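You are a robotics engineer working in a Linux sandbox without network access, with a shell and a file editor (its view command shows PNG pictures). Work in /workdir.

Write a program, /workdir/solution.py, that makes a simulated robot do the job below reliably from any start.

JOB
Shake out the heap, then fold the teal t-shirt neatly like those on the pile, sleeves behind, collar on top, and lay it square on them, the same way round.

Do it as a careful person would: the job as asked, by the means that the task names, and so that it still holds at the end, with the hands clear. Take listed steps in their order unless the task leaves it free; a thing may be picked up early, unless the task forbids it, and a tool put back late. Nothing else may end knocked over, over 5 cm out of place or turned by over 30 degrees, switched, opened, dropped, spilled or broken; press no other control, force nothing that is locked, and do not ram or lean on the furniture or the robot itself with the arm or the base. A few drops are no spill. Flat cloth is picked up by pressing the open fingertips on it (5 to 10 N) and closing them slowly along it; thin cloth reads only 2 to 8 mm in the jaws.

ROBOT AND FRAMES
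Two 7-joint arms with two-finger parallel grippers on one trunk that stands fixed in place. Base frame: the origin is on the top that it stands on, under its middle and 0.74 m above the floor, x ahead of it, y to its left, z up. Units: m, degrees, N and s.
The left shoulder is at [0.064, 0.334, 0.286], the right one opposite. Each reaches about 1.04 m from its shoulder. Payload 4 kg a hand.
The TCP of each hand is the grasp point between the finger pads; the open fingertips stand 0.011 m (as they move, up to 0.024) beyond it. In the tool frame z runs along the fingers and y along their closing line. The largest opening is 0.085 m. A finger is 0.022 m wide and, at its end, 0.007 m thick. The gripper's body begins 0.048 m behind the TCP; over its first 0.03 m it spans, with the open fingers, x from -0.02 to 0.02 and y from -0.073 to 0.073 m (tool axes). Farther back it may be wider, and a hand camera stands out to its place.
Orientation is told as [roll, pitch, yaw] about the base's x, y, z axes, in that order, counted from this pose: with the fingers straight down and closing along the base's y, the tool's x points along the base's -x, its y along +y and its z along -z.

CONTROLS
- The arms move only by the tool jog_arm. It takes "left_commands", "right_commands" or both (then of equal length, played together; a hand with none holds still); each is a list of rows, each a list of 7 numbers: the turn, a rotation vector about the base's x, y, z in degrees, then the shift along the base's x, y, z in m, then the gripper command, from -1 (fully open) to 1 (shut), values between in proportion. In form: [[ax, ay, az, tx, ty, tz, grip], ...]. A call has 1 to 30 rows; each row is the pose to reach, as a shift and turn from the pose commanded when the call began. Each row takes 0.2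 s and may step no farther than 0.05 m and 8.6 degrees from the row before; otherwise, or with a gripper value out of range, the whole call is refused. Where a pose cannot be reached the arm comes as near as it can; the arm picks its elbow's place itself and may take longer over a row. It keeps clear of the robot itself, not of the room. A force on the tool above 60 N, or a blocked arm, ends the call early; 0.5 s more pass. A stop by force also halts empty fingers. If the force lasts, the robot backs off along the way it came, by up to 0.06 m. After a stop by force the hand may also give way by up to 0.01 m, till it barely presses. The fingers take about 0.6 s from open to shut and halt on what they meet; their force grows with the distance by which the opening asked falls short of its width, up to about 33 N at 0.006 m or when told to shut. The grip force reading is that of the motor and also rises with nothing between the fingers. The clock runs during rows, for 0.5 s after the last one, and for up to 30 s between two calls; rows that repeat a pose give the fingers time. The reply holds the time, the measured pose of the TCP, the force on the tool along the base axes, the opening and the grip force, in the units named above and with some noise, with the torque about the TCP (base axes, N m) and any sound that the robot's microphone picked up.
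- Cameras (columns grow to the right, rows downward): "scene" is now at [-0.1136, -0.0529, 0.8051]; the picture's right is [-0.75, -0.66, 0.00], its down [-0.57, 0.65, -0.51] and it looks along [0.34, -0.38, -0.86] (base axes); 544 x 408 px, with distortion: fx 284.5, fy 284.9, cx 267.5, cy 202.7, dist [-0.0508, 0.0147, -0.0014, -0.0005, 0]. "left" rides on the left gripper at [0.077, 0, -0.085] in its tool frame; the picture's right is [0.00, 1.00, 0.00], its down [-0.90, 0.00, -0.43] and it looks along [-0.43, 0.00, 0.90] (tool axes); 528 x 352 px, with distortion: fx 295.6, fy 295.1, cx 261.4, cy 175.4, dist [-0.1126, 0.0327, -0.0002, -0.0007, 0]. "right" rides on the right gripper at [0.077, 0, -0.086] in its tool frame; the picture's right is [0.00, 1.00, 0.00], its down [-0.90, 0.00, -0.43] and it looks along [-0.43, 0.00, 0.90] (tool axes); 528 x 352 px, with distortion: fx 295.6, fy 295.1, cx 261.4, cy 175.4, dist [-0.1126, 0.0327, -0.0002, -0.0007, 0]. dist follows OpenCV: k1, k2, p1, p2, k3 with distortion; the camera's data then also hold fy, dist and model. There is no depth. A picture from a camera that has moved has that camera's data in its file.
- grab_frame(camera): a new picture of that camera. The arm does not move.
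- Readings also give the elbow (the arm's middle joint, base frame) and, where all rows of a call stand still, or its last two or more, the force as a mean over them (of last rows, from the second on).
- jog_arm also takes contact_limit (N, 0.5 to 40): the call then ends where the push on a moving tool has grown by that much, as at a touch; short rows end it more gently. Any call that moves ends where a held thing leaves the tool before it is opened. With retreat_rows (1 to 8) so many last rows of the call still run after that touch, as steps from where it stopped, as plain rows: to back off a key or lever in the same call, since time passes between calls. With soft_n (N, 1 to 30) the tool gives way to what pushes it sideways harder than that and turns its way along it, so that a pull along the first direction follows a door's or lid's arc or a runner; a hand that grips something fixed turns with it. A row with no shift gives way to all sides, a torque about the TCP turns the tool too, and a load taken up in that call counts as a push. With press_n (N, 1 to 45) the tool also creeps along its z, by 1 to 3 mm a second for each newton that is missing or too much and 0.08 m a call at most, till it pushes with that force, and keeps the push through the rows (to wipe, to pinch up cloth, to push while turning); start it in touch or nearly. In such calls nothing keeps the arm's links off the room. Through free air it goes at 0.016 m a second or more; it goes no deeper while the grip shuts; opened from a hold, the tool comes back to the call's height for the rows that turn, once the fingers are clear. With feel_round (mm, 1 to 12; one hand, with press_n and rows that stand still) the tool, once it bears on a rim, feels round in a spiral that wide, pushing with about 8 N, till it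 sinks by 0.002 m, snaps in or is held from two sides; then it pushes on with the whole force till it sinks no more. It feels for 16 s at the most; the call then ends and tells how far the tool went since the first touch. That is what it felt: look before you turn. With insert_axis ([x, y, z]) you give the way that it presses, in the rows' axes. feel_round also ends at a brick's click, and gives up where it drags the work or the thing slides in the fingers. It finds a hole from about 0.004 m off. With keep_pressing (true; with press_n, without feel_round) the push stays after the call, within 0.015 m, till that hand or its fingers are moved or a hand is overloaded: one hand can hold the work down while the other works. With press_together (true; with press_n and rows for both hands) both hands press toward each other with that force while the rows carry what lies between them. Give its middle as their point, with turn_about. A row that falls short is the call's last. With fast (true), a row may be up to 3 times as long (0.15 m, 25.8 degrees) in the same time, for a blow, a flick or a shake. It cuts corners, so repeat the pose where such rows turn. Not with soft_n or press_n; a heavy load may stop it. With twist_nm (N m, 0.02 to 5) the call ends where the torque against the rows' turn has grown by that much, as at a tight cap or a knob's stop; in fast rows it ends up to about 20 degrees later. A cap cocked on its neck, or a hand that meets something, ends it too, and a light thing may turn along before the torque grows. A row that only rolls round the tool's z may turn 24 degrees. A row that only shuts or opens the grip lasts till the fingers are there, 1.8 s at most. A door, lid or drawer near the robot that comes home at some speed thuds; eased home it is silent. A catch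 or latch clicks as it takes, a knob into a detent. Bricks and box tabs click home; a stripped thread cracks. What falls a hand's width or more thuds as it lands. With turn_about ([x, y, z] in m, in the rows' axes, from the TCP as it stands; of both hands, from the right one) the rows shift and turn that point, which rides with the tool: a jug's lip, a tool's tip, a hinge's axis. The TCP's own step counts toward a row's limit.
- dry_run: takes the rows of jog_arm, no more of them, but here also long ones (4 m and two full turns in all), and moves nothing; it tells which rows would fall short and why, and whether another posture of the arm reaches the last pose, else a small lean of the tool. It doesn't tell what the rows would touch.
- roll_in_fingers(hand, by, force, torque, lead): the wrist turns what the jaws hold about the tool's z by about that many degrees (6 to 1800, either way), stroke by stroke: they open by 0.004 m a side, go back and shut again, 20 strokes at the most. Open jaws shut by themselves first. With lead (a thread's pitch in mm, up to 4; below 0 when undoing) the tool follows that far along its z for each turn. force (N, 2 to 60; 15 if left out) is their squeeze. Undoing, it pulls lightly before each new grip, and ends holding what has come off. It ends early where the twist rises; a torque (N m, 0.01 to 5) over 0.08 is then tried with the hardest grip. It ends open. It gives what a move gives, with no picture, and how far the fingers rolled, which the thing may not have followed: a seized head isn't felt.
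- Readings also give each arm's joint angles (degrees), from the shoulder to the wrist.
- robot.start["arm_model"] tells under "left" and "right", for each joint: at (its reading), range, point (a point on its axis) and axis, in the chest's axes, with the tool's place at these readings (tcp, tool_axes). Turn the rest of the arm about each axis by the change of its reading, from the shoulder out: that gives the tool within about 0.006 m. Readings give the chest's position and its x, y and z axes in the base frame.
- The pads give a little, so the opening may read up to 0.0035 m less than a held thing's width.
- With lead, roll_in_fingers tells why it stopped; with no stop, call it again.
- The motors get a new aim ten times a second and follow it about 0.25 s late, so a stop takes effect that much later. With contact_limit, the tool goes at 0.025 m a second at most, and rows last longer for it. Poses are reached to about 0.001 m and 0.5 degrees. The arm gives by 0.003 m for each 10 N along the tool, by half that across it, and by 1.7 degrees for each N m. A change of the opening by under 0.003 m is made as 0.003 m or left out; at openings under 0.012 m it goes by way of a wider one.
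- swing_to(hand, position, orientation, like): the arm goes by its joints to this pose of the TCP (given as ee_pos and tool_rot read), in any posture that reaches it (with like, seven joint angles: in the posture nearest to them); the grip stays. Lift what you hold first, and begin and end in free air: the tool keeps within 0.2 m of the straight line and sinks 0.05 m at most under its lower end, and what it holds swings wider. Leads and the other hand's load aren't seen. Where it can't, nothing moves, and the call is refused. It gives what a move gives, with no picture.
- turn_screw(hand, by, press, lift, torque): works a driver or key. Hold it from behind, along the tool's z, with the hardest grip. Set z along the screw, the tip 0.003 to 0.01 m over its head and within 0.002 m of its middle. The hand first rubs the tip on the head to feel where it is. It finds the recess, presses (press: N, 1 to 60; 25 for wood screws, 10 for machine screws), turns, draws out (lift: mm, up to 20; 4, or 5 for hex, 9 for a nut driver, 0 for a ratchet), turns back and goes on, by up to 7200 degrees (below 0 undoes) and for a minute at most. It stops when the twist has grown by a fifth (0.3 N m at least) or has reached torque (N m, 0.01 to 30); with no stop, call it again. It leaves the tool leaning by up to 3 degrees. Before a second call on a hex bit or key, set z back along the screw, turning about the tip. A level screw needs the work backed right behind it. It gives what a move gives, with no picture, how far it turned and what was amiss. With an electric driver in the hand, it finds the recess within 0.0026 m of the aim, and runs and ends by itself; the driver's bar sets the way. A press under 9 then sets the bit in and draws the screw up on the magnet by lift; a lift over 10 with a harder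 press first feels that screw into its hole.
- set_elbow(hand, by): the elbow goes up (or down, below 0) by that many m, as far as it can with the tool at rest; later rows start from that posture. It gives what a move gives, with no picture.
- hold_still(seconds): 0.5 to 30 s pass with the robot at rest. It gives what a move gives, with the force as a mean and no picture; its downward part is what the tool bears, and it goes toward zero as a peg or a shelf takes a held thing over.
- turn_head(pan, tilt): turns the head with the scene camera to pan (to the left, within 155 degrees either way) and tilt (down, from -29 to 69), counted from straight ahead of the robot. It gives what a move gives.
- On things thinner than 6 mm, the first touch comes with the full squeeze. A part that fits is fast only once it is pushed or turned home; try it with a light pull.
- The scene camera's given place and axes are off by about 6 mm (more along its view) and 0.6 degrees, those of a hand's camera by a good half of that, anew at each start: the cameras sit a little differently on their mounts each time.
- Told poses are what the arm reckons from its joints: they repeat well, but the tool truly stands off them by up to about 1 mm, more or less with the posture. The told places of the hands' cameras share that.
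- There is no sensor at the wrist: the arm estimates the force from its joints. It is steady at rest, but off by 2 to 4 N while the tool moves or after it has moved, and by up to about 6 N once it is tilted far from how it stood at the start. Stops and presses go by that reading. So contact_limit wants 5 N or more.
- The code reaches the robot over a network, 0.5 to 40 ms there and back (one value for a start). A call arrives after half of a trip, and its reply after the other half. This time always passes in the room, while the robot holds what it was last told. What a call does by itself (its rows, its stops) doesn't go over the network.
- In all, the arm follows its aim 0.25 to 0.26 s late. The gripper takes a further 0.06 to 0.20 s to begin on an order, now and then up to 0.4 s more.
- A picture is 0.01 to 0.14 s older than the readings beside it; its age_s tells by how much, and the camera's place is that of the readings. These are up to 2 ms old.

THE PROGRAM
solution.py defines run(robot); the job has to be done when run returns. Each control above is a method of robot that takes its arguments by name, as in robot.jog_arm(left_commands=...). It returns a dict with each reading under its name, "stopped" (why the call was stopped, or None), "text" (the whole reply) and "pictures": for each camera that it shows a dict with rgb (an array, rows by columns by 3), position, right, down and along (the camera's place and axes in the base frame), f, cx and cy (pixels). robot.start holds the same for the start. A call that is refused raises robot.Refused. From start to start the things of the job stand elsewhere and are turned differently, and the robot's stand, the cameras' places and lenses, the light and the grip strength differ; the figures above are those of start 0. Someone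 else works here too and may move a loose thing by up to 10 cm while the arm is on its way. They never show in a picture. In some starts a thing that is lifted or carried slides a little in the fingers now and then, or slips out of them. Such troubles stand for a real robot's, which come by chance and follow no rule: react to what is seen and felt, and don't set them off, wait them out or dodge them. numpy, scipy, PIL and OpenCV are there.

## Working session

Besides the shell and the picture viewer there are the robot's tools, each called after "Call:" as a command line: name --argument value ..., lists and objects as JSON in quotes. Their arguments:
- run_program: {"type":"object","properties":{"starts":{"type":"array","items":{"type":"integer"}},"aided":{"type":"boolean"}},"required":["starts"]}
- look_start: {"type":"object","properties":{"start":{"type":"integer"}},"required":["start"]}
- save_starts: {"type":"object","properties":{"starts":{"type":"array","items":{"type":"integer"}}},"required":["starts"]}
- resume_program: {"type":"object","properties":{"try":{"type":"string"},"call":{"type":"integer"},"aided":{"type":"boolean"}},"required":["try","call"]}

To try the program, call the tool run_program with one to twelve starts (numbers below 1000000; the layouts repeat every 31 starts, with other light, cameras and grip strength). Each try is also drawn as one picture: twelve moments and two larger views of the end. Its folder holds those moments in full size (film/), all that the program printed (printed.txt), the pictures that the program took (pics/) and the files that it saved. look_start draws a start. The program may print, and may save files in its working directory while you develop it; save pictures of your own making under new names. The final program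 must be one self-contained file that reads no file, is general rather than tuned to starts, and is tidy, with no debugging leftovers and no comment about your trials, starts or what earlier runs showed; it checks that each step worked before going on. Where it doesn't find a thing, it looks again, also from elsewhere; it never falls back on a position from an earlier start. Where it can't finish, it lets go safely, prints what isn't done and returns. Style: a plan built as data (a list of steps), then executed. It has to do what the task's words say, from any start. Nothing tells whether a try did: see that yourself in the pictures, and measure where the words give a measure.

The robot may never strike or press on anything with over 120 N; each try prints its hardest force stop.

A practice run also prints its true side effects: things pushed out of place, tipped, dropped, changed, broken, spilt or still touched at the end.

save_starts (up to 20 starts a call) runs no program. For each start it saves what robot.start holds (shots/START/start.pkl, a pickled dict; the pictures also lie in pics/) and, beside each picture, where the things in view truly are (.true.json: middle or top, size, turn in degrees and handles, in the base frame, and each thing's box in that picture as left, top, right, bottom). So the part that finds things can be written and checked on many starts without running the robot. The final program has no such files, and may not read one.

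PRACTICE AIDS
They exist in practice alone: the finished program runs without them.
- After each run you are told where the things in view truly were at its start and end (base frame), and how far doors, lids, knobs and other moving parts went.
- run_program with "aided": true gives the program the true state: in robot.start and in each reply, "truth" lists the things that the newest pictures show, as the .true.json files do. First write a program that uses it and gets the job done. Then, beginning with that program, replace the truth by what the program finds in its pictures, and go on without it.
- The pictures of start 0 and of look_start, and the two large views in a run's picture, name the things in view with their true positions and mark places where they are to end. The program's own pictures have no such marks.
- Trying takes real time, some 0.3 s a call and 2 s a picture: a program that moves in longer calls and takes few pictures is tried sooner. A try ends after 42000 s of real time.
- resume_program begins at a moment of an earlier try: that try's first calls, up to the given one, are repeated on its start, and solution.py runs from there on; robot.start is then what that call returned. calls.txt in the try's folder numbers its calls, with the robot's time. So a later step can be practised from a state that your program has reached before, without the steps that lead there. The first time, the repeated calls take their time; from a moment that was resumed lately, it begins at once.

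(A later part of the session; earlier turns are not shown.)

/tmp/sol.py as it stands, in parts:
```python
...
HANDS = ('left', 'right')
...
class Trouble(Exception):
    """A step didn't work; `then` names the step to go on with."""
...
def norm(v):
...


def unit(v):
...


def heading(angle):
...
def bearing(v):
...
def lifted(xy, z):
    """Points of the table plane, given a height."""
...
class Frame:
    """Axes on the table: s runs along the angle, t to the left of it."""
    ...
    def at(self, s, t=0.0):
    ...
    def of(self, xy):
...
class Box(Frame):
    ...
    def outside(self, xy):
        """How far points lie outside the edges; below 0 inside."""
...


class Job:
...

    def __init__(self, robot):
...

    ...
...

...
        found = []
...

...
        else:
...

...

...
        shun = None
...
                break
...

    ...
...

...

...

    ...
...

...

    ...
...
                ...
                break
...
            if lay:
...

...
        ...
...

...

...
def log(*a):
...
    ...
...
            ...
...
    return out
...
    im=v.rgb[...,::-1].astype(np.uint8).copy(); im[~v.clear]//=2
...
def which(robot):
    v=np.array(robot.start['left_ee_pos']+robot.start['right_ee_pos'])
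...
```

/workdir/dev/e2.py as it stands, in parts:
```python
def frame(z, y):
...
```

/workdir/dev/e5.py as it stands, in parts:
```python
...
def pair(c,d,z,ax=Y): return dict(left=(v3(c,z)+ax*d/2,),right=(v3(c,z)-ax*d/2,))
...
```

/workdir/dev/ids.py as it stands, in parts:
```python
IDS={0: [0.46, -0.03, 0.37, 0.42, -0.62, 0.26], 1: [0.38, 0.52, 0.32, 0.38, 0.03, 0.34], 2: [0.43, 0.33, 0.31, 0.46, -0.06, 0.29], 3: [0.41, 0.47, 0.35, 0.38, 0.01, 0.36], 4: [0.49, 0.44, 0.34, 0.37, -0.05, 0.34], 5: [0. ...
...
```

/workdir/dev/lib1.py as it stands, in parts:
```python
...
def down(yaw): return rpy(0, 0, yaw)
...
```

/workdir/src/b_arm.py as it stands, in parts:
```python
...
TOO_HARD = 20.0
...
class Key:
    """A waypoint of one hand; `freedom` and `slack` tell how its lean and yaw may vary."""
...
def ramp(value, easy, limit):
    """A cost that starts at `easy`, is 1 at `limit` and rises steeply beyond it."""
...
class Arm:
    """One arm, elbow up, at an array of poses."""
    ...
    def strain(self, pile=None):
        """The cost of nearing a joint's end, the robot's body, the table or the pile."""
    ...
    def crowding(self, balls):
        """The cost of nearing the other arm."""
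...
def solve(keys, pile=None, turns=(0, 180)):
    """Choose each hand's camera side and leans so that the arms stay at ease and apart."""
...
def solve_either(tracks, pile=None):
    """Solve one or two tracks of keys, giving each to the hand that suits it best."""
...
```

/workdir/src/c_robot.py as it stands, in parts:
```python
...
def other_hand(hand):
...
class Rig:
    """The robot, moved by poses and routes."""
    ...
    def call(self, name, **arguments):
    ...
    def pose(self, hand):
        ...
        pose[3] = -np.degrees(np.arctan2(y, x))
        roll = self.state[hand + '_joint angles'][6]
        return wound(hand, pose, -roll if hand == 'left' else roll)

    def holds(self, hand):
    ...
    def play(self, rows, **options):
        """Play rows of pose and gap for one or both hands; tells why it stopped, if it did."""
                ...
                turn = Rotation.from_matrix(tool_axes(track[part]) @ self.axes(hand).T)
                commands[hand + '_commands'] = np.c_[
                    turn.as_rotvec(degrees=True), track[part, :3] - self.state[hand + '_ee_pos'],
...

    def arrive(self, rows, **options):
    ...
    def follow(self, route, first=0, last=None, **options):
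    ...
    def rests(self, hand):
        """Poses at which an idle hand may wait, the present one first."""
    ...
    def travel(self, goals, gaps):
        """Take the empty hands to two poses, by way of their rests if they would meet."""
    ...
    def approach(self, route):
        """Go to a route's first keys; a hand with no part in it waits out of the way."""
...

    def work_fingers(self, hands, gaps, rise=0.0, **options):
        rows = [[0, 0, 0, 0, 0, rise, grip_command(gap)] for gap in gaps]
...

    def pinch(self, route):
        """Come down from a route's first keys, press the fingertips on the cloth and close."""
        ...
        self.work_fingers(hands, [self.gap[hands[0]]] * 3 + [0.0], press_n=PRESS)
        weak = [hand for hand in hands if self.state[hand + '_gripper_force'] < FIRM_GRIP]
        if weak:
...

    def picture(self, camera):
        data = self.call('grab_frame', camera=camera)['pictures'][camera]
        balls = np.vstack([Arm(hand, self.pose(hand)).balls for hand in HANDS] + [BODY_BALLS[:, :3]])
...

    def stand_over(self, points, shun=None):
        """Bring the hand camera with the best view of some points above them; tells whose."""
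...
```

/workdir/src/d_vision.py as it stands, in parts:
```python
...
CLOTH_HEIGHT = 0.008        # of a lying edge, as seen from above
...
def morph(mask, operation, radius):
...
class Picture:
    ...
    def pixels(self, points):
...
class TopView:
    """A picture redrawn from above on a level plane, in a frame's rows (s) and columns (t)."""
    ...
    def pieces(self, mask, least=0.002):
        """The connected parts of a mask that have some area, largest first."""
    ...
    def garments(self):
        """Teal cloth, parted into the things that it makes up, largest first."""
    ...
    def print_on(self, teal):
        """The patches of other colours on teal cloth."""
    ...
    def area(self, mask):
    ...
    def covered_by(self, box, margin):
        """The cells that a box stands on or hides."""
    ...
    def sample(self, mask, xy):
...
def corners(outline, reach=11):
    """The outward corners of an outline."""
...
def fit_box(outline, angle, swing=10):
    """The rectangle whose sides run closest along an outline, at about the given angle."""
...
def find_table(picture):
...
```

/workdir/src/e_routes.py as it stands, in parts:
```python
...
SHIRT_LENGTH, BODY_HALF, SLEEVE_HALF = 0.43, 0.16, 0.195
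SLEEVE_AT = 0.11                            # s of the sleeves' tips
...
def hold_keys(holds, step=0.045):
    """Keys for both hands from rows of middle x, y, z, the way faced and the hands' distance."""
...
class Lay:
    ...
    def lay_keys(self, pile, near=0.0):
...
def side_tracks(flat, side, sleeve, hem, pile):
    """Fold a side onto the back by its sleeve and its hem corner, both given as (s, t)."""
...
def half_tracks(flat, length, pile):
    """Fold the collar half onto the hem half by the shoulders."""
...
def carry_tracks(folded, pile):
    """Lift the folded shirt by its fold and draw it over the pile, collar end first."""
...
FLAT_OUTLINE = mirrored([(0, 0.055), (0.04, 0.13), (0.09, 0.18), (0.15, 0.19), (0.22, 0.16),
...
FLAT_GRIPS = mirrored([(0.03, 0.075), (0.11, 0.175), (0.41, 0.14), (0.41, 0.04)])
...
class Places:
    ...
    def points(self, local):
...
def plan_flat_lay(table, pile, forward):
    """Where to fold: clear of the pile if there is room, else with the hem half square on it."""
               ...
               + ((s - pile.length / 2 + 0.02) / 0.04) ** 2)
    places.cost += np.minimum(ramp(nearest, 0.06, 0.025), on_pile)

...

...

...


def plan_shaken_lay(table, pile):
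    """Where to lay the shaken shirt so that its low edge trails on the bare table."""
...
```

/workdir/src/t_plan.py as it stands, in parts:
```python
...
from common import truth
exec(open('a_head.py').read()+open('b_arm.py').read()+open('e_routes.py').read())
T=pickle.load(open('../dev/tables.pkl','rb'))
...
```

View /workdir/pics/v.png

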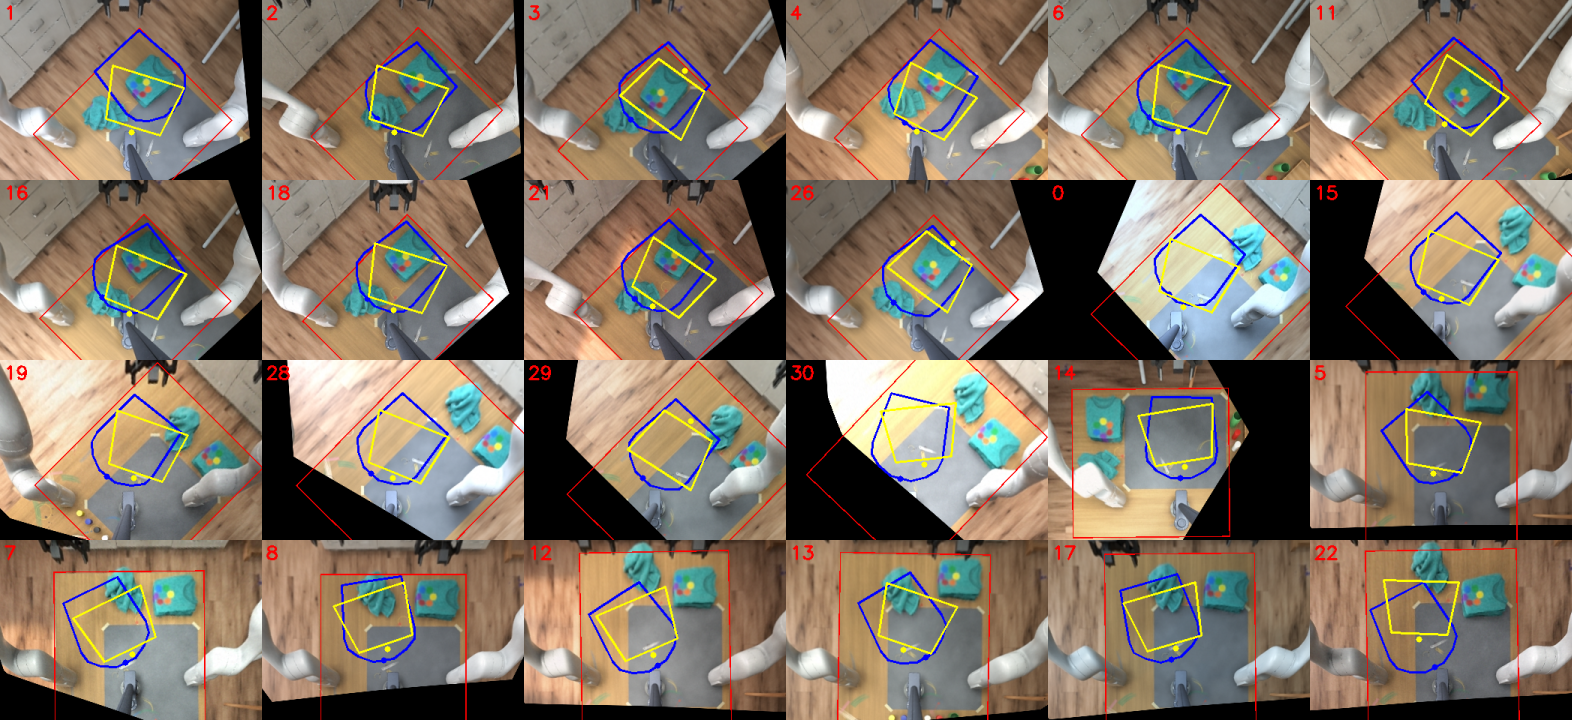

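```bash
cd /workdir/src; ls -la; python3 - <<'E'
s=open('e_routes.py').read()
s=s.replace("(0.29, 0.16), (0.36, 0.16), (0.43, 0.16), (0.43, 0.06), (0.3, 0.05)])","(0.29, 0.16), (0.36, 0.16), (0.43, 0.16), (0.43, 0.06), (0.3, 0.05),\n                         (0.15, 0.05)])")
s=s.replace("ramp(nearest, 0.07, 0.025), on_pile","ramp(nearest, 0.06, 0.025), on_pile")
open('e_routes.py','w').write(s)
E
cat > f_steps.py <<'E'

# ---------------------------------------------------------------- the steps

STRETCH_FORCE = 5.0
SHAKE = [(0.05, 0.015), (-0.06, -0.03)] * 2 + [(0.0, 0.0)] * 3      # ahead and up, row by row
PRINT_AREA = 0.002                          # this much of the print shows that the front is up


def ring(middle, radius):
    return middle + radius * heading(np.arange(0, 360, 30))


def bounds(points, margin):
    """Points round a cloud of points, a margin out from it."""
    ways = heading(np.arange(0, 360, 30))
    return points[(points @ ways.T).argmax(0)] + margin * ways


class Job:
    """What is known of the scene, and the steps that the plan is made of."""

    def __init__(self, robot):
        self.rig = Rig(robot)
        self.table = self.pile = None
        self.around = None          # points round the shirt, as last seen or laid
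        self.lays = {}              # where to lay it, by purpose
        self.flat, self.length = None, SHIRT_LENGTH

    # ---- looking

    def look(self, points, angle=0.0, height=CLOTH_HEIGHT, shun=None):
        hand = self.rig.stand_over(points, shun)
        middle = (points.min(0) + points.max(0)) / 2
        return TopView(self.rig.picture(hand), Frame(middle, angle), height), hand

    def survey(self):
        """Find the table and all teal cloth with the head's camera; gives points round the cloth."""
        rig = self.rig
        pan, tilt = rig.state['head pan, tilt']
        for turn in (None, 0, 50, -50, 100, -100):
            if turn is not None:
                rig.travel({hand: rig.rests(hand)[-1] for hand in HANDS}, {})
                rig.call('turn_head', pan=float(np.clip(pan + turn, -150, 150)), tilt=tilt)
            picture = rig.picture('scene')
            view = TopView(picture, Frame(np.zeros(2), 0.0), 0.02, half=1.0, cell=0.005)
            cloth = np.any([np.zeros_like(view.clear)] + view.pieces(view.teal()), 0)
            if view.area(cloth) > 0.025 and norm(np.ptp(view.xy[cloth], axis=0)) > 0.3:
                self.table = self.table or find_table(picture)
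                return bounds(view.xy[cloth], 0.04)
        raise Trouble("I can't see the heap and the pile")

    def pile_in(self, view, near):
        """The filled outline and the print of the printed, oblong thing nearest to a place."""
        found = []
        for teal in view.garments():
            printed = view.print_on(teal)
            whole = morph(ndimage.binary_fill_holes(teal | printed), cv2.MORPH_CLOSE, 12)
            if view.area(printed) > PRINT_AREA and view.area(whole) < 0.075:
                found.append((norm(view.xy[printed].mean(0) - near), whole, printed))
        if not found:
            raise Trouble("I can't make out the pile", 'find')
        return min(found, key=lambda thing: thing[0])[1:]

    def measure_pile(self, near):
        """Find the pile's edges from above, and its height from how its print shifts."""
        rig = self.rig
        view, hand = self.look(ring(near, 0.19), height=0.04)
        whole, printed = self.pile_in(view, near)
        if self.pile is None:
            goals = {each: rig.pose(each) for each in HANDS}
            across = lifted(heading(goals[hand][3] + 90), 0.0)
            shifted = [goals[hand] + np.r_[way * across, 0, 0, 0] for way in (0.11, -0.11)]
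            goals[hand] = min(shifted, key=lambda pose: Arm(hand, pose).strain() + Arm(hand, pose).crowding(
                Arm(other_hand(hand), goals[other_hand(hand)]).balls))
            rig.travel(goals, {})
            top = level_of(view.picture, rig.picture(hand), view.xy[morph(printed, cv2.MORPH_DILATE, 4)])
        else:
            top = self.pile.top
        view = TopView(view.picture, view.frame, top)
        whole, printed = self.pile_in(view, near)
        to_collar = view.xy[whole].mean(0) - view.xy[printed].mean(0)
        self.pile = rig.pile = replace(fit_box(view.outline(whole), bearing(to_collar), 20), top=top)
        self.lays.clear()

    def shirt_in(self, view):
        """The loose shirt's cells, print included, and those of its print."""
        pile = view.covered_by(self.pile, 0.012)
        teal = view.teal()
        parts = [part for part in view.pieces(teal) if view.area(part & ~pile) > 0.004]
        if not parts:
            raise Trouble("I can't see the shirt", 'find')
        printed = view.print_on(parts[0])
        return ndimage.binary_fill_holes(parts[0] | printed), printed

    def look_at_shirt(self, angle=0.0):
        """A view of the whole shirt, taken anew from elsewhere if some of it is hidden."""
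        shun = None
        for _ in range(3):
            view, hand = self.look(self.around, angle, shun=shun)
            shirt, printed = self.shirt_in(view)
            loose = shirt & ~view.covered_by(self.pile, 0.012)
            self.around = bounds(view.xy[loose], 0.03)
            rim = morph(loose, cv2.MORPH_DILATE, 3) & ~morph(shirt, cv2.MORPH_DILATE, 1)
            if (~view.clear[rim]).mean() < 0.15:
                break
            shun = hand if shun is None else None
        return view, shirt, printed

    def free_corners(self, view, shirt):
        beside = ~view.covered_by(self.pile, 0.02)
        return [corner for corner in corners(view.outline(shirt)) if view.sample(beside, corner.point)]

    # ---- handling

    def lay_for(self, purpose):
        if purpose not in self.lays:
            self.lays[purpose] = (plan_shaken_lay(self.table, self.pile) if purpose == 'shaken' else
                                  plan_flat_lay(self.table, self.pile, purpose == 'forward'))
        return self.lays[purpose]

    def hold(self):
        """The middle between the hands, the way that they face and their distance."""
        left, right = (self.rig.pose(hand)[:3] for hand in HANDS)
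        return np.array([*(left + right) / 2, bearing(left - right) - 90, norm(left - right)])

    def route_on(self, keys):
        """A route that goes on from where the hands are, with the cameras on the same sides."""
        for hand, track in keys.items():
            pose = self.rig.pose(hand)
            turn = 180 * round((pose[3] - track[0].yaw) / 180)
            here = Key(pose[:3], pose[3], lean=pose[4:], freedom='fixed')
            keys[hand] = [here] + [replace(key, yaw=key.yaw + turn) for key in track]
        return solve(keys, self.pile, turns=(0,))

    def stretch(self, most):
        """Draw the hands apart till the cloth is taut; gives the hold."""
        hold = self.hold()
        self.rig.play(self.rig.rows(self.route_on(hold_keys([[*hold[:4], most]])), 1),
                      contact_limit=STRETCH_FORCE)
        if not all(self.rig.holds(hand) for hand in HANDS):
            raise Trouble('the shirt slipped out as it was drawn taut')
        return self.hold()

    def shake(self, hold, slack):
        rows = {}
        for hand, inward in zip(HANDS, (-slack / 2, slack / 2)):
            moves = [lifted(Frame(np.zeros(2), hold[3]).at(ahead, inward), up) for ahead, up in SHAKE]
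            rows[hand] = np.r_[self.rig.pose(hand), 0] + np.pad(moves, ((0, 0), (0, 4)))
        self.rig.arrive(rows, fast=True)

    def shake_and_lay(self, lay, route, lift_count):
        """Pick the shirt up by two points, draw it taut, shake it and lay it down."""
        rig = self.rig
        rig.approach(route)
        rig.pinch(route)
        self.around = bounds(lay.frame.at(*FLAT_OUTLINE.T * [[lay.run / SHIRT_LENGTH], [1]]), 0.04)
        rig.follow(route, 2, lift_count)
        hold = self.stretch(lay.width + 0.1)
        self.shake(hold, 0.012)
        lay = replace(lay, width=hold[4] - 0.008)
        rig.follow(self.route_on(lay.lay_keys(self.pile, hold[3])), 1)
        return hold[4]

    def run_tracks(self, tracks):
        """Pinch and move along tracks: together if both hands can, else one after the other."""
        together = solve_either(tracks, self.pile)
        routes = [together]
        if together.cost > 1.5 * TOO_HARD and len(tracks) > 1:
            routes = [solve_either([track], self.pile) for track in tracks]
        for route in routes:
            self.rig.approach(route)
            self.rig.pinch(route)
            self.rig.follow(route, 2)

    # ---- steps

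    def find(self):
        cloth = self.survey()
        view, _ = self.look(cloth, height=0.03)
        _, printed = self.pile_in(view, self.pile.origin if self.pile else view.frame.origin)
        self.measure_pile(view.xy[printed].mean(0))
        self.around = bounds(view.xy[self.shirt_in(view)[0] & ~view.covered_by(self.pile, 0.025)], 0.04)
        for purpose in ('shaken', 'forward'):
            self.lay_for(purpose)

    def shake_out(self):
        view, shirt, _ = self.look_at_shirt()
        lay = self.lay_for('shaken')
        pairs = sorted(itertools.combinations(self.free_corners(view, shirt), 2),
                       key=lambda pair: -norm(pair[0].point - pair[1].point))
        grips = np.array([corner.point + 0.013 * corner.inward for corner in pairs[0]])
        route, count = min((lay.route(order, self.pile, 0.15, 60) for order in (grips, grips[::-1])),
                           key=lambda option: option[0].cost)
        self.shake_and_lay(lay, route, count)

    def spread(self):
        laid = self.lay_for('shaken').frame
        view, shirt, printed = self.look_at_shirt(laid.angle)
        outline = view.outline(shirt)
        s, t = laid.of(outline)
        low = s < s.min() + 0.12
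        hem = np.array([outline[low][np.argmax(side * t[low] - 1.3 * s[low])] for side in (1, -1)])
        across = unit(hem[0] - hem[1])
        inward = heading(bearing(across) - 90)
        grips = hem + 0.018 * inward + np.outer([-0.022, 0.022], across)
        front = inward if view.area(printed) > PRINT_AREA else -inward
        options = []
        for order in (grips, grips[::-1]):
            forward = heading(bearing(order[0] - order[1]) - 90) @ front > 0
            if options and options[0][0] < 2 * TOO_HARD:
                break
            lay = self.lay_for('forward' if forward else 'backward')
            if lay:
                route, count = lay.route(order, self.pile, 0.10, 20)
                options.append((route.cost + lay.cost, lay, route, count))
        _, lay, route, count = min(options, key=lambda option: option[0])
        self.shake_and_lay(lay, route, count)
        self.flat = lay.frame

    def measure_flat(self):
        view, shirt, printed = self.look_at_shirt(self.flat.angle)
        outline = view.outline(shirt)
        for _ in range(2):
            s, t = self.flat.of(outline)
            s = s - s.min()
            stations = np.r_[0.012, 0.02, np.arange(0.23, 0.39, 0.02)]
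            middles = [np.mean(span(t, s, station)) for station in stations]
            slope, offset = np.polyfit(stations, middles, 1)
            self.flat = Frame(self.flat.at(self.flat.of(outline)[0].min(), offset),
                              self.flat.angle + np.degrees(np.arctan(slope)))
        s, t = self.flat.of(outline)
        self.length = np.mean([span(s, t, side)[1] for side in (0.11, -0.11)])
        self.outline = outline
        widths = np.array([np.ptp(span(t, s, station)) for station in (0.06, 0.12, 0.25, 0.3, 0.37)])
        if self.length < 0.38 or (widths < [0.22, 0.31, 0.27, 0.26, 0.25]).any():
            raise Trouble("the shirt doesn't lie flat", 'spread')
        if view.area(printed & ~view.covered_by(self.pile, 0.0)) > PRINT_AREA:
            raise Trouble('the shirt lies face up', 'spread')

    def fold_side(self, side):
        s, t = self.flat.of(self.outline)
        corner = np.argmax(np.where(side * t > 0.1, s + side * t, -1))
        hem = s[corner] - 0.02, t[corner] - side * 0.017
        sleeve = SLEEVE_AT, side * (np.max(side * np.array(span(t, s, SLEEVE_AT))) - 0.018)
        self.run_tracks(side_tracks(self.flat, side, sleeve, hem, self.pile))
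        view, shirt, _ = self.look_at_shirt(self.flat.angle)
        self.outline = view.outline(shirt)

    def fold_half(self):
        s, t = self.flat.of(self.outline)
        self.flat = Frame(self.flat.at(s.min()), self.flat.angle)
        self.run_tracks(half_tracks(self.flat, self.length, self.pile))
        self.around = ring(self.flat.at(0.77 * self.length), 0.17)

    def lay_on_pile(self):
        view, shirt, printed = self.look_at_shirt(self.flat.angle)
        folded = fit_box(view.outline(morph(shirt, cv2.MORPH_CLOSE, 12)), self.flat.angle)
        self.run_tracks(carry_tracks(folded, self.pile))

    def check(self):
        self.look(ring(self.pile.origin, 0.17), self.pile.angle, self.pile.top + 0.02)

E
cat >> d_vision.py <<'E'

def span(values, places, place):
    """The least and the most of an outline's values at a place across it."""
    near = np.abs(places - place) <= max(0.004, np.abs(places - place).min())
    return values[near].min(), values[near].max()


def level_of(first, second, xy):
    """The height at which two pictures agree best about what lies at some places."""
    def mismatch(height):
        colours = [cv2.remap(picture.rgb, picture.pixels(lifted(xy[None], height)), None, cv2.INTER_LINEAR)[0]
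                   for picture in (first, second)]
        hues = [colour / (colour.sum(-1, keepdims=True) + 1) for colour in colours]
        return (hues[0] - hues[1]).var(0).sum()
    return min(np.arange(0.0, 0.12, 0.001), key=mismatch)

E
cat > g_plan.py <<'E'

# ---------------------------------------------------------------- the plan

@dataclass
class Step:
    name: str
    aim: str
    action: object
    arguments: tuple = ()


PLAN = [
    Step('find', 'find the heap and the pile', Job.find),
    Step('shake', 'shake out the heap', Job.shake_out),
    Step('spread', 'lay the shirt out face down', Job.spread),
    Step('measure', 'see that it lies flat', Job.measure_flat),
    Step('left side', 'fold one side and its sleeve onto the back', Job.fold_side, (1,)),
    Step('right side', 'fold the other side and its sleeve onto the back', Job.fold_side, (-1,)),
    Step('half', 'fold it in half, collar on top', Job.fold_half),
    Step('stack', 'lay it square on the pile', Job.lay_on_pile),
    Step('check', 'see that it lies square on the pile', Job.check),
]


def run(robot):
    job = Job(robot)
    try:
        for step in PLAN:
            step.action(job, *step.arguments)
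    except Trouble as trouble:
        print(f'Not done: {step.aim}: {trouble}')
E
cat > z_dev.py <<'E'

# ================================================================ DEV
import time, traceback
_LOG=open('log.txt','w',buffering=1); _T0=time.time(); _JOB=[None]; _N=[0]; _STEP=['']
def _r(x):
    if isinstance(x,np.ndarray): return np.round(x,3).tolist()
    if isinstance(x,(float,np.floating)): return round(float(x),3)
    return x
def log(*a):
    t=_JOB[0].rig.state['time_s'] if _JOB[0] else 0
    print('%6.1f %5.0f'%(t,time.time()-_T0),*[_r(x) for x in a],file=_LOG)
def _hands(rig):
    return ' '.join('%s w%.4f g%.0f z%.3f F%s'%(h[0],rig.state[h+'_width'],rig.state[h+'_gripper_force'],rig.state[h+'_ee_pos'][2],rig.state[h+'_contact_force']) for h in HANDS)
_call=Rig.call
def _call2(self,name,**a):
    out=_call(self,name,**a)
    if out.get('stopped'): log('   STOP',name,out['stopped'][:120])
    for l in out.get('text','').split('\n'):
        if 'out of reach' in l or 'sound' in l or 'heard' in l or 'short' in l: log('   NOTE',l[:200])
    if name=='jog_arm':
        for h in HANDS:
            e=norm(Arm(h,self.pose(h)).elbow-self.state[h+'_elbow'])
            if e>0.13 and h+'_commands' in a: log('   elbow off',h,e,'twist',round(float(Arm(h,self.pose(h)).twist)),self.state[h+'_joint angles'])
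    if name=='grab_frame':
        for t in out.get('truth') or []:
            if t['name']=='teal t-shirt': log('   truth own',t['own_corners'],'neck',t['neck'],'top',t['top_z'],'open',t['lies_open'])
    return out
Rig.call=_call2
def _after(cls,name,f):
    g=getattr(cls,name)
    def w(self,*a,**k):
        out=g(self,*a,**k); f(self,out,*a,**k); return out
    setattr(cls,name,w)
_after(Rig,'work_fingers',lambda s,o,*a,**k:log('   fingers',_hands(s)))
_after(Job,'stretch',lambda s,o,*a:log('   taut',o[4],_hands(s.rig)))
_after(Job,'measure_pile',lambda s,o,*a:log('   pile',s.pile.origin,s.pile.angle,s.pile.length,s.pile.width,s.pile.top))
_app=Rig.approach
def _app2(self,route):
    log('   route %.1f'%route.cost,*['%s at %s yaw %.0f lean %.0f/%.0f'%(h[0],_r(p[1,:2]),p[1,3],norm(p[1,4:]),norm(p[:,4:]).max()) for h,p in route.poses.items()])
    if _JOB[0] is not None and getattr(_JOB[0],'_view',None) is not None:
        v,name=_JOB[0]._view; im=cv2.imread(name)
        if im is not None:
            for h,p in route.poses.items():
                def px(xy): return tuple(int(round((v.ticks[-1]-c)/v.cell)) for c in v.frame.of(xy)[::-1])
                d=0.022*heading(p[1,3]+90); cv2.line(im,px(p[1,:2]-d),px(p[1,:2]+d),(0,0,255) if h=='left' else (255,0,255),1)
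                cv2.circle(im,px(p[1,:2]),2,(0,0,255),-1)
            cv2.imwrite(name,im)
    return _app(self,route)
Rig.approach=_app2
def _saved(job,out,*a,**k):
    v=out[0]; _N[0]+=1; name='v%02d_%s.png'%(_N[0],_STEP[0].replace(' ',''))
    im=v.rgb[...,::-1].astype(np.uint8).copy(); im[~v.clear]//=2
    if job.pile is not None: im[(np.abs(job.pile.outside(v.xy))<0.001)&(np.indices(im.shape[:2]).sum(0)%6<2)]=(0,255,255)
    cv2.imwrite(name,im[::-1,::-1]); job._view=(v,name); log('   look',name,out[1],'eye',v.picture.position)
_after(Job,'look',_saved)
def _widths(job,*a,**k):
    s,t=job.flat.of(job.outline)
    log('   outline s',s.min(),s.max(),'len',job.length,' '.join('%.2f:%d/%d'%(st,*np.round(1000*np.array(span(t,s,st)))) for st in (0.03,0.06,0.12,0.18,0.24,0.3,0.36,0.4)))
_after(Job,'fold_side',_widths); _after(Job,'measure_flat',_widths)
for _s in PLAN:
    def _mk(st):
        def act(job,*a):
            _JOB[0]=job; _STEP[0]=st.name; log('STEP',st.name)
            try: return getattr(job,name)(*a)
            except Trouble as e: log('TROUBLE',e,'->',e.then,_hands(job.rig)); raise
            except Exception: log(traceback.format_exc()); raise
        name=st.action.__name__; return act
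    _s.action=_mk(_s)
_IDS=@IDS@
def which(robot):
    v=np.array(robot.start['left_ee_pos']+robot.start['right_ee_pos'])
    return min(_IDS,key=lambda s:np.abs(np.array(_IDS[s])-v).sum())
_run=run
def run(robot):
    if 'variant' in globals(): variant(which(robot))
    _run(robot); log('END')
E
cat > build.sh <<'E'
#!/bin/bash
# build.sh            -> clean solution.py ; build.sh dev [variant.py] -> with logging
cd /workdir/src
cat a_head.py b_arm.py c_robot.py d_vision.py e_routes.py f_steps.py g_plan.py > /tmp/sol.py
if [ "$1" = dev ]; then
python3 - "$2" <<'P'
import sys
ids=open('/workdir/dev/ids.py').read().split('\n')[0][4:]
open('/tmp/sol.py','a').write(open('z_dev.py').read().replace('@IDS@',ids)+(open(sys.argv[1]).read() if sys.argv[1] else ''))
P
fi
cp /tmp/sol.py ../solution.py; python3 -m py_compile ../solution.py && wc -l ../solution.py; rm -rf ../__pycache__
E
chmod +x build.sh
cat > v0.py <<'E'
def variant(s):
    del PLAN[2:]
    def stop(self,lay,route,count):
        self.rig.approach(route); self.rig.picture('left'); self.rig.picture('right')
        log('lays',{k:(_r(v.frame.origin),_r(v.frame.angle),v.forward,_r(v.cost)) for k,v in self.lays.items() if v})
    Job.shake_and_lay=stop
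E
./build.sh dev v0.py
```

```text
total 68
drwxr-xr-x 2 agent agent  4096 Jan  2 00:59 .
drwxr-xr-x 8 agent agent  4096 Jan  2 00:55 ..
-rw-r--r-- 1 agent agent  2008 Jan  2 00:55 a_head.py
-rw-r--r-- 1 agent agent  9380 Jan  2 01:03 b_arm.py
-rw-r--r-- 1 agent agent 11071 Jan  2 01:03 c_robot.py
-rw-r--r-- 1 agent agent 10076 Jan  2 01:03 d_vision.py
-rw-r--r-- 1 agent agent 13017 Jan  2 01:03 e_routes.py
-rw-r--r-- 1 agent agent  2329 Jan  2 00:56 t_plan.py
1352 ../solution.py
```

```bash
cd /workdir; ls; ls src; wc -l src/*
```

```text
dev
pics
runs
shots
solution.py
src
start0
a_head.py
b_arm.py
build.sh
c_robot.py
d_vision.py
e_routes.py
f_steps.py
g_plan.py
t_plan.py
v0.py
z_dev.py
   79 src/a_head.py
  197 src/b_arm.py
   12 src/build.sh
  223 src/c_robot.py
  213 src/d_vision.py
  265 src/e_routes.py
  262 src/f_steps.py
   31 src/g_plan.py
   32 src/t_plan.py
    6 src/v0.py
   76 src/z_dev.py
 1396 total
```

```bash
cd /workdir/src; cat a_head.py b_arm.py
```

```text
"""Shake out a t-shirt, fold it like those on the pile and lay it on them.

Lengths are in metres and angles in degrees, in the robot's base frame.
"""
import itertools
from dataclasses import dataclass, field, replace

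import cv2
import numpy as np
from scipy import ndimage
from scipy.spatial.transform import Rotation

HANDS = ('left', 'right')
UP = np.array([0.0, 0.0, 1.0])


class Trouble(Exception):
    """A step didn't work; `then` names the step to go on with."""

    def __init__(self, why, then=None):
        super().__init__(why)
        self.then = then


# ---------------------------------------------------------------- geometry

def norm(v):
    return np.linalg.norm(v, axis=-1)


def unit(v):
    return v / np.maximum(norm(v), 1e-9)[..., None]


def heading(angle):
    return np.stack([np.cos(np.radians(angle)), np.sin(np.radians(angle))], -1)


def bearing(v):
    return np.degrees(np.arctan2(v[..., 1], v[..., 0]))


def wrap(angle):
    return (angle + 180) % 360 - 180


def lifted(xy, z):
    """Points of the table plane, given a height."""
    xy = np.asarray(xy, float)
    return np.concatenate([xy, np.broadcast_to(z, xy.shape[:-1])[..., None]], -1)


@dataclass
class Frame:
    """Axes on the table: s runs along the angle, t to the left of it."""
    origin: np.ndarray
    angle: float

    def at(self, s, t=0.0):
        s, t = np.asarray(s)[..., None], np.asarray(t)[..., None]
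        return self.origin + s * heading(self.angle) + t * heading(self.angle + 90)

    def of(self, xy):
        d = xy - self.origin
        return (d * heading(self.angle)).sum(-1), (d * heading(self.angle + 90)).sum(-1)


@dataclass
class Box(Frame):
    """A rectangle about its origin, with the height of its top."""
    length: float
    width: float
    top: float = 0.0

    def outside(self, xy):
        """How far points lie outside the edges; below 0 inside."""
        s, t = self.of(xy)
        return np.maximum(np.abs(s) - self.length / 2, np.abs(t) - self.width / 2)


# ---------------------------------------------------------------- arm model
# A pose is [x, y, z, yaw, lean x, lean y]: the TCP, the side that the hand camera
# is on (the fingers close across it) and the angle by which the wrist leans over.

SHOULDER = {'left': np.array([0.06, 0.33, 0.286]), 'right': np.array([0.06, -0.33, 0.286])}
UPPER_ARM, FOREARM, HAND_LENGTH = 0.421, 0.314, 0.3095
HAND_CAMERA = np.array([0.077, 0.0, -0.085])
HAND_CAMERA_AXES = np.array([[0, 1, 0], [-0.9, 0, -0.43], [-0.43, 0, 0.9]]).T
HAND_BALLS = np.array([                     # x, y, z in the tool frame, and radius
    [0, 0.018, 0, 0.014], [0, -0.018, 0, 0.014], [0, 0.036, -0.058, 0.026],
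    [0, -0.036, -0.058, 0.026], [0.083, 0, -0.097, 0.032], [0, 0, -0.11, 0.045],
    [0, 0, -0.175, 0.047], [0, 0, -0.24, 0.047], [0, 0, -0.31, 0.052]])
ALONG_FOREARM, ALONG_UPPER_ARM = np.arange(1, 5)[:, None] / 4, np.arange(1, 6)[:, None] / 5
ARM_RADII = np.r_[HAND_BALLS[:, 3], np.full(9, 0.053)]
POSTS = np.array([[0, 0, 0.057], [0.06, 0.33, 0.048], [0.06, -0.33, 0.048]])    # x, y, radius
BODY_BALLS = np.array(
    [[0, 0, z, 0.058] for z in (0.02, 0.07, 0.12)]
    + [[-0.27 * (z - 0.14), 0, z, 0.04] for z in np.arange(0.19, 0.85, 0.08)]
    + [[x, y, z, r] for x, y, r in POSTS[1:] for z in (0.03, 0.09, 0.15, 0.21)])

LEANS = {
    'fixed': np.zeros((1, 2)),
    'pinch': np.arange(-30, 31, 6)[:, None] * np.array([1.0, 0.0]),     # both tips stay level
    'free': np.vstack([np.zeros((1, 2))] + [
        size * heading(np.arange(count) * 360 / count)
        for size, count in ((11, 8), (22, 8), (35, 12), (50, 12))])}
TOO_HARD = 20.0


@dataclass
class Key:
    """A waypoint of one hand; `freedom` and `slack` tell how its lean and yaw may vary."""
    point: np.ndarray
    yaw: float
    gap: float = 0.0
    lean: np.ndarray = field(default_factory=lambda: np.zeros(2))
    freedom: str = 'free'
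    slack: float = 0.0
    step: float = 0.045


def tool_axes(pose):
    """The tool's axes, as the columns of a matrix."""
    c, s = np.moveaxis(heading(pose[..., 3]), -1, 0)
    o = np.zeros_like(c)
    upright = np.stack([c, s, o, s, -c, o, o, o, o - 1], -1).reshape(c.shape + (3, 3))
    tilt = np.radians(np.stack([-pose[..., 5], pose[..., 4], o], -1)).reshape(-1, 3)
    return Rotation.from_rotvec(tilt).as_matrix().reshape(upright.shape) @ upright


def ramp(value, easy, limit):
    """A cost that starts at `easy`, is 1 at `limit` and rises steeply beyond it."""
    v = np.maximum((value - easy) / (limit - easy), 0)
    return np.minimum(v, 1) ** 2 + 3 * TOO_HARD * np.maximum(v - 1, 0)


def gap_between(balls, radii, others, other_radii):
    """The least distance between two sets of balls."""
    square = ((balls ** 2).sum(-1)[..., None] + (others ** 2).sum(-1)[..., None, :]
              - 2 * balls @ np.swapaxes(others, -1, -2))
    return (np.sqrt(np.maximum(square, 0)) - radii[:, None] - other_radii).min((-1, -2))


class Arm:
    """One arm, elbow up, at an array of poses."""

    def __init__(self, hand, pose):
        axes, shoulder = tool_axes(pose), SHOULDER[hand]
        wrist = pose[..., :3] - HAND_LENGTH * axes[..., 2]
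        self.span = norm(wrist - shoulder)
        self.radius = norm((wrist - shoulder)[..., :2])
        out = unit(wrist - shoulder)
        d = np.clip(self.span, 0.12, UPPER_ARM + FOREARM - 1e-3)[..., None]
        foot = (UPPER_ARM ** 2 - FOREARM ** 2 + d * d) / (2 * d)
        rise = np.sqrt(np.maximum(UPPER_ARM ** 2 - foot ** 2, 0))
        self.elbow = shoulder + foot * out + rise * unit(UP - out * out[..., 2:])
        along = (unit(wrist - self.elbow) * axes[..., 2]).sum(-1)
        self.bend = np.degrees(np.arccos(np.clip(along, -1, 1)))
        side = np.cross(UP, out)
        self.twist = np.degrees(np.arctan2((side * axes[..., 0]).sum(-1),
                                           -(side * axes[..., 1]).sum(-1)))
        wrist, elbow = wrist[..., None, :], self.elbow[..., None, :]
        self.balls = np.concatenate([
            pose[..., None, :3] + HAND_BALLS[:, :3] @ np.swapaxes(axes, -1, -2),
            wrist + ALONG_FOREARM * (elbow - wrist),
            elbow + ALONG_UPPER_ARM * (shoulder - elbow)], -2)

    def strain(self, pile=None):
        """The cost of nearing a joint's end, the robot's body, the table or the pile."""
        body = gap_between(self.balls[..., :-1, :], ARM_RADII[:-1],
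                           BODY_BALLS[:, :3], BODY_BALLS[:, 3])
        low, radii = self.balls[..., 2:6, :], ARM_RADII[2:6]
        ground = low[..., 2] - radii
        if pile is not None:
            ground = np.minimum(ground, np.maximum(ground - pile.top,
                                                   pile.outside(low[..., :2]) - radii))
        return (ramp(self.span, 0.30, 0.262) + ramp(self.span, 0.66, 0.715)
                + ramp(self.bend, 100, 113) + ramp(np.abs(self.twist), 115, 152)
                + ramp(self.radius, 0.2, 0.12) + ramp(body, 0.04, 0.012)
                + ramp(ground.min(-1), 0.025, 0.006))

    def crowding(self, balls):
        """The cost of nearing the other arm."""
        return ramp(gap_between(self.balls, ARM_RADII, balls, ARM_RADII), 0.06, 0.018)


class Choices:
    """The poses that one hand may take at each of its keys."""

    def __init__(self, hand, keys, turn, skew, pile):
        count = len(LEANS['free'])
        self.poses = np.zeros((len(keys), count, 6))
        extras = np.zeros((len(keys), count))
        for poses, extra, key in zip(self.poses, extras, keys):
            leans = np.resize(LEANS[key.freedom], (count, 2))
            yaw = key.yaw + skew * key.slack
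            poses[:, :4] = *key.point, yaw + turn
            poses[:, 4:] = Frame(key.lean, yaw).at(*leans.T)
            extra[:] = ((norm(leans) / (20 if key.freedom == 'pinch' else 50)) ** 2
                        + (skew * key.slack / 50) ** 2)
        self.arm = Arm(hand, self.poses)
        self.cost = self.arm.strain(pile) + extras + ramp(norm(self.poses[..., 4:]), 55, 72)
        before, after = self.poses[:-1, :, None], self.poses[1:, None, :]
        room = 15 + 250 * norm(after[..., :3] - before[..., :3])
        wanted = np.diff([key.lean for key in keys], axis=0)[:, None, None]
        jump = np.abs(self.arm.twist[1:, None, :] - self.arm.twist[:-1, :, None]) > 180
        self.change = ((norm(after[..., 4:] - before[..., 4:] - wanted) / room) ** 2
                       + 5 * TOO_HARD * jump)

    def best(self, other=None):
        """The cheapest chain of poses: its cost, the poses and the arm's balls."""
        cost = self.cost if other is None else self.cost + self.arm.crowding(other[:, None])
        total, back = cost[0], []
        for change, here in zip(self.change, cost[1:]):
            back.append((total[:, None] + change).argmin(0))
            total = (total[:, None] + change).min(0) + here
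        chain = [total.argmin()]
        for step in reversed(back):
            chain.insert(0, step[chain[0]])
        index = np.arange(len(chain)), chain
        return total.min(), self.poses[index], self.arm.balls[index]


@dataclass
class Route:
    """Keys of one or both hands, played together, and the poses chosen for them."""
    keys: dict
    poses: dict
    cost: float


def solve(keys, pile=None, turns=(0, 180)):
    """Choose each hand's camera side and leans so that the arms stay at ease and apart."""
    options = []
    for hand in keys:
        skews = (-1, -0.5, 0, 0.5, 1) if any(key.slack for key in keys[hand]) else (0,)
        choices = [Choices(hand, keys[hand], turn, skew, pile) for turn in turns for skew in skews]
        options.append([(choice, choice.best()) for choice in choices])
    best = Route(keys, {}, np.inf)
    for pick in sorted(itertools.product(*options), key=lambda p: sum(a[0] for _, a in p))[:16]:
        chains = [alone for _, alone in pick]
        cost = sum(chain[0] for chain in chains)
        if cost >= best.cost:
            break
        if len(pick) == 2:
            for i in (0, 1, 0):
                chains[i] = pick[i][0].best(chains[1 - i][2])
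            cost = chains[0][0] + pick[1][0].best(chains[0][2])[0]
        if cost < best.cost:
            best = Route(keys, {hand: chain[1] for hand, chain in zip(keys, chains)}, cost)
    return best


def solve_either(tracks, pile=None):
    """Solve one or two tracks of keys, giving each to the hand that suits it best."""
    return min((solve(dict(zip(hands, tracks)), pile)
                for hands in itertools.permutations(HANDS, len(tracks))), key=lambda r: r.cost)


def sweep(hand, start, goal, share, arch):
    """Poses on a way round the shoulder, on which the wrist doesn't wind past its end."""
    centre, share = SHOULDER[hand][:2], share[:, None]
    ends = np.array([[bearing(p[:2] - centre), norm(p[:2] - centre), *p[2:]] for p in (start, goal)])
    way = ends[0] + share * (ends[1] - ends[0])
    way[:, 2] += arch * np.sin(np.pi * share[:, 0])
    way[:, :2] = centre + way[:, 1:2] * heading(way[:, 0])
    return way


def wound(hand, pose, twist=None):
    """The pose with its yaw counted so that it tells how far the wrist is wound."""
    arm = Arm(hand, pose)
    model = arm.twist if twist is None else twist + wrap(arm.twist - twist)
    near = bearing(pose[:2] - SHOULDER[hand][:2]) + model
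    return np.r_[pose[:3], near + wrap(pose[3] - near), pose[4:]]
```

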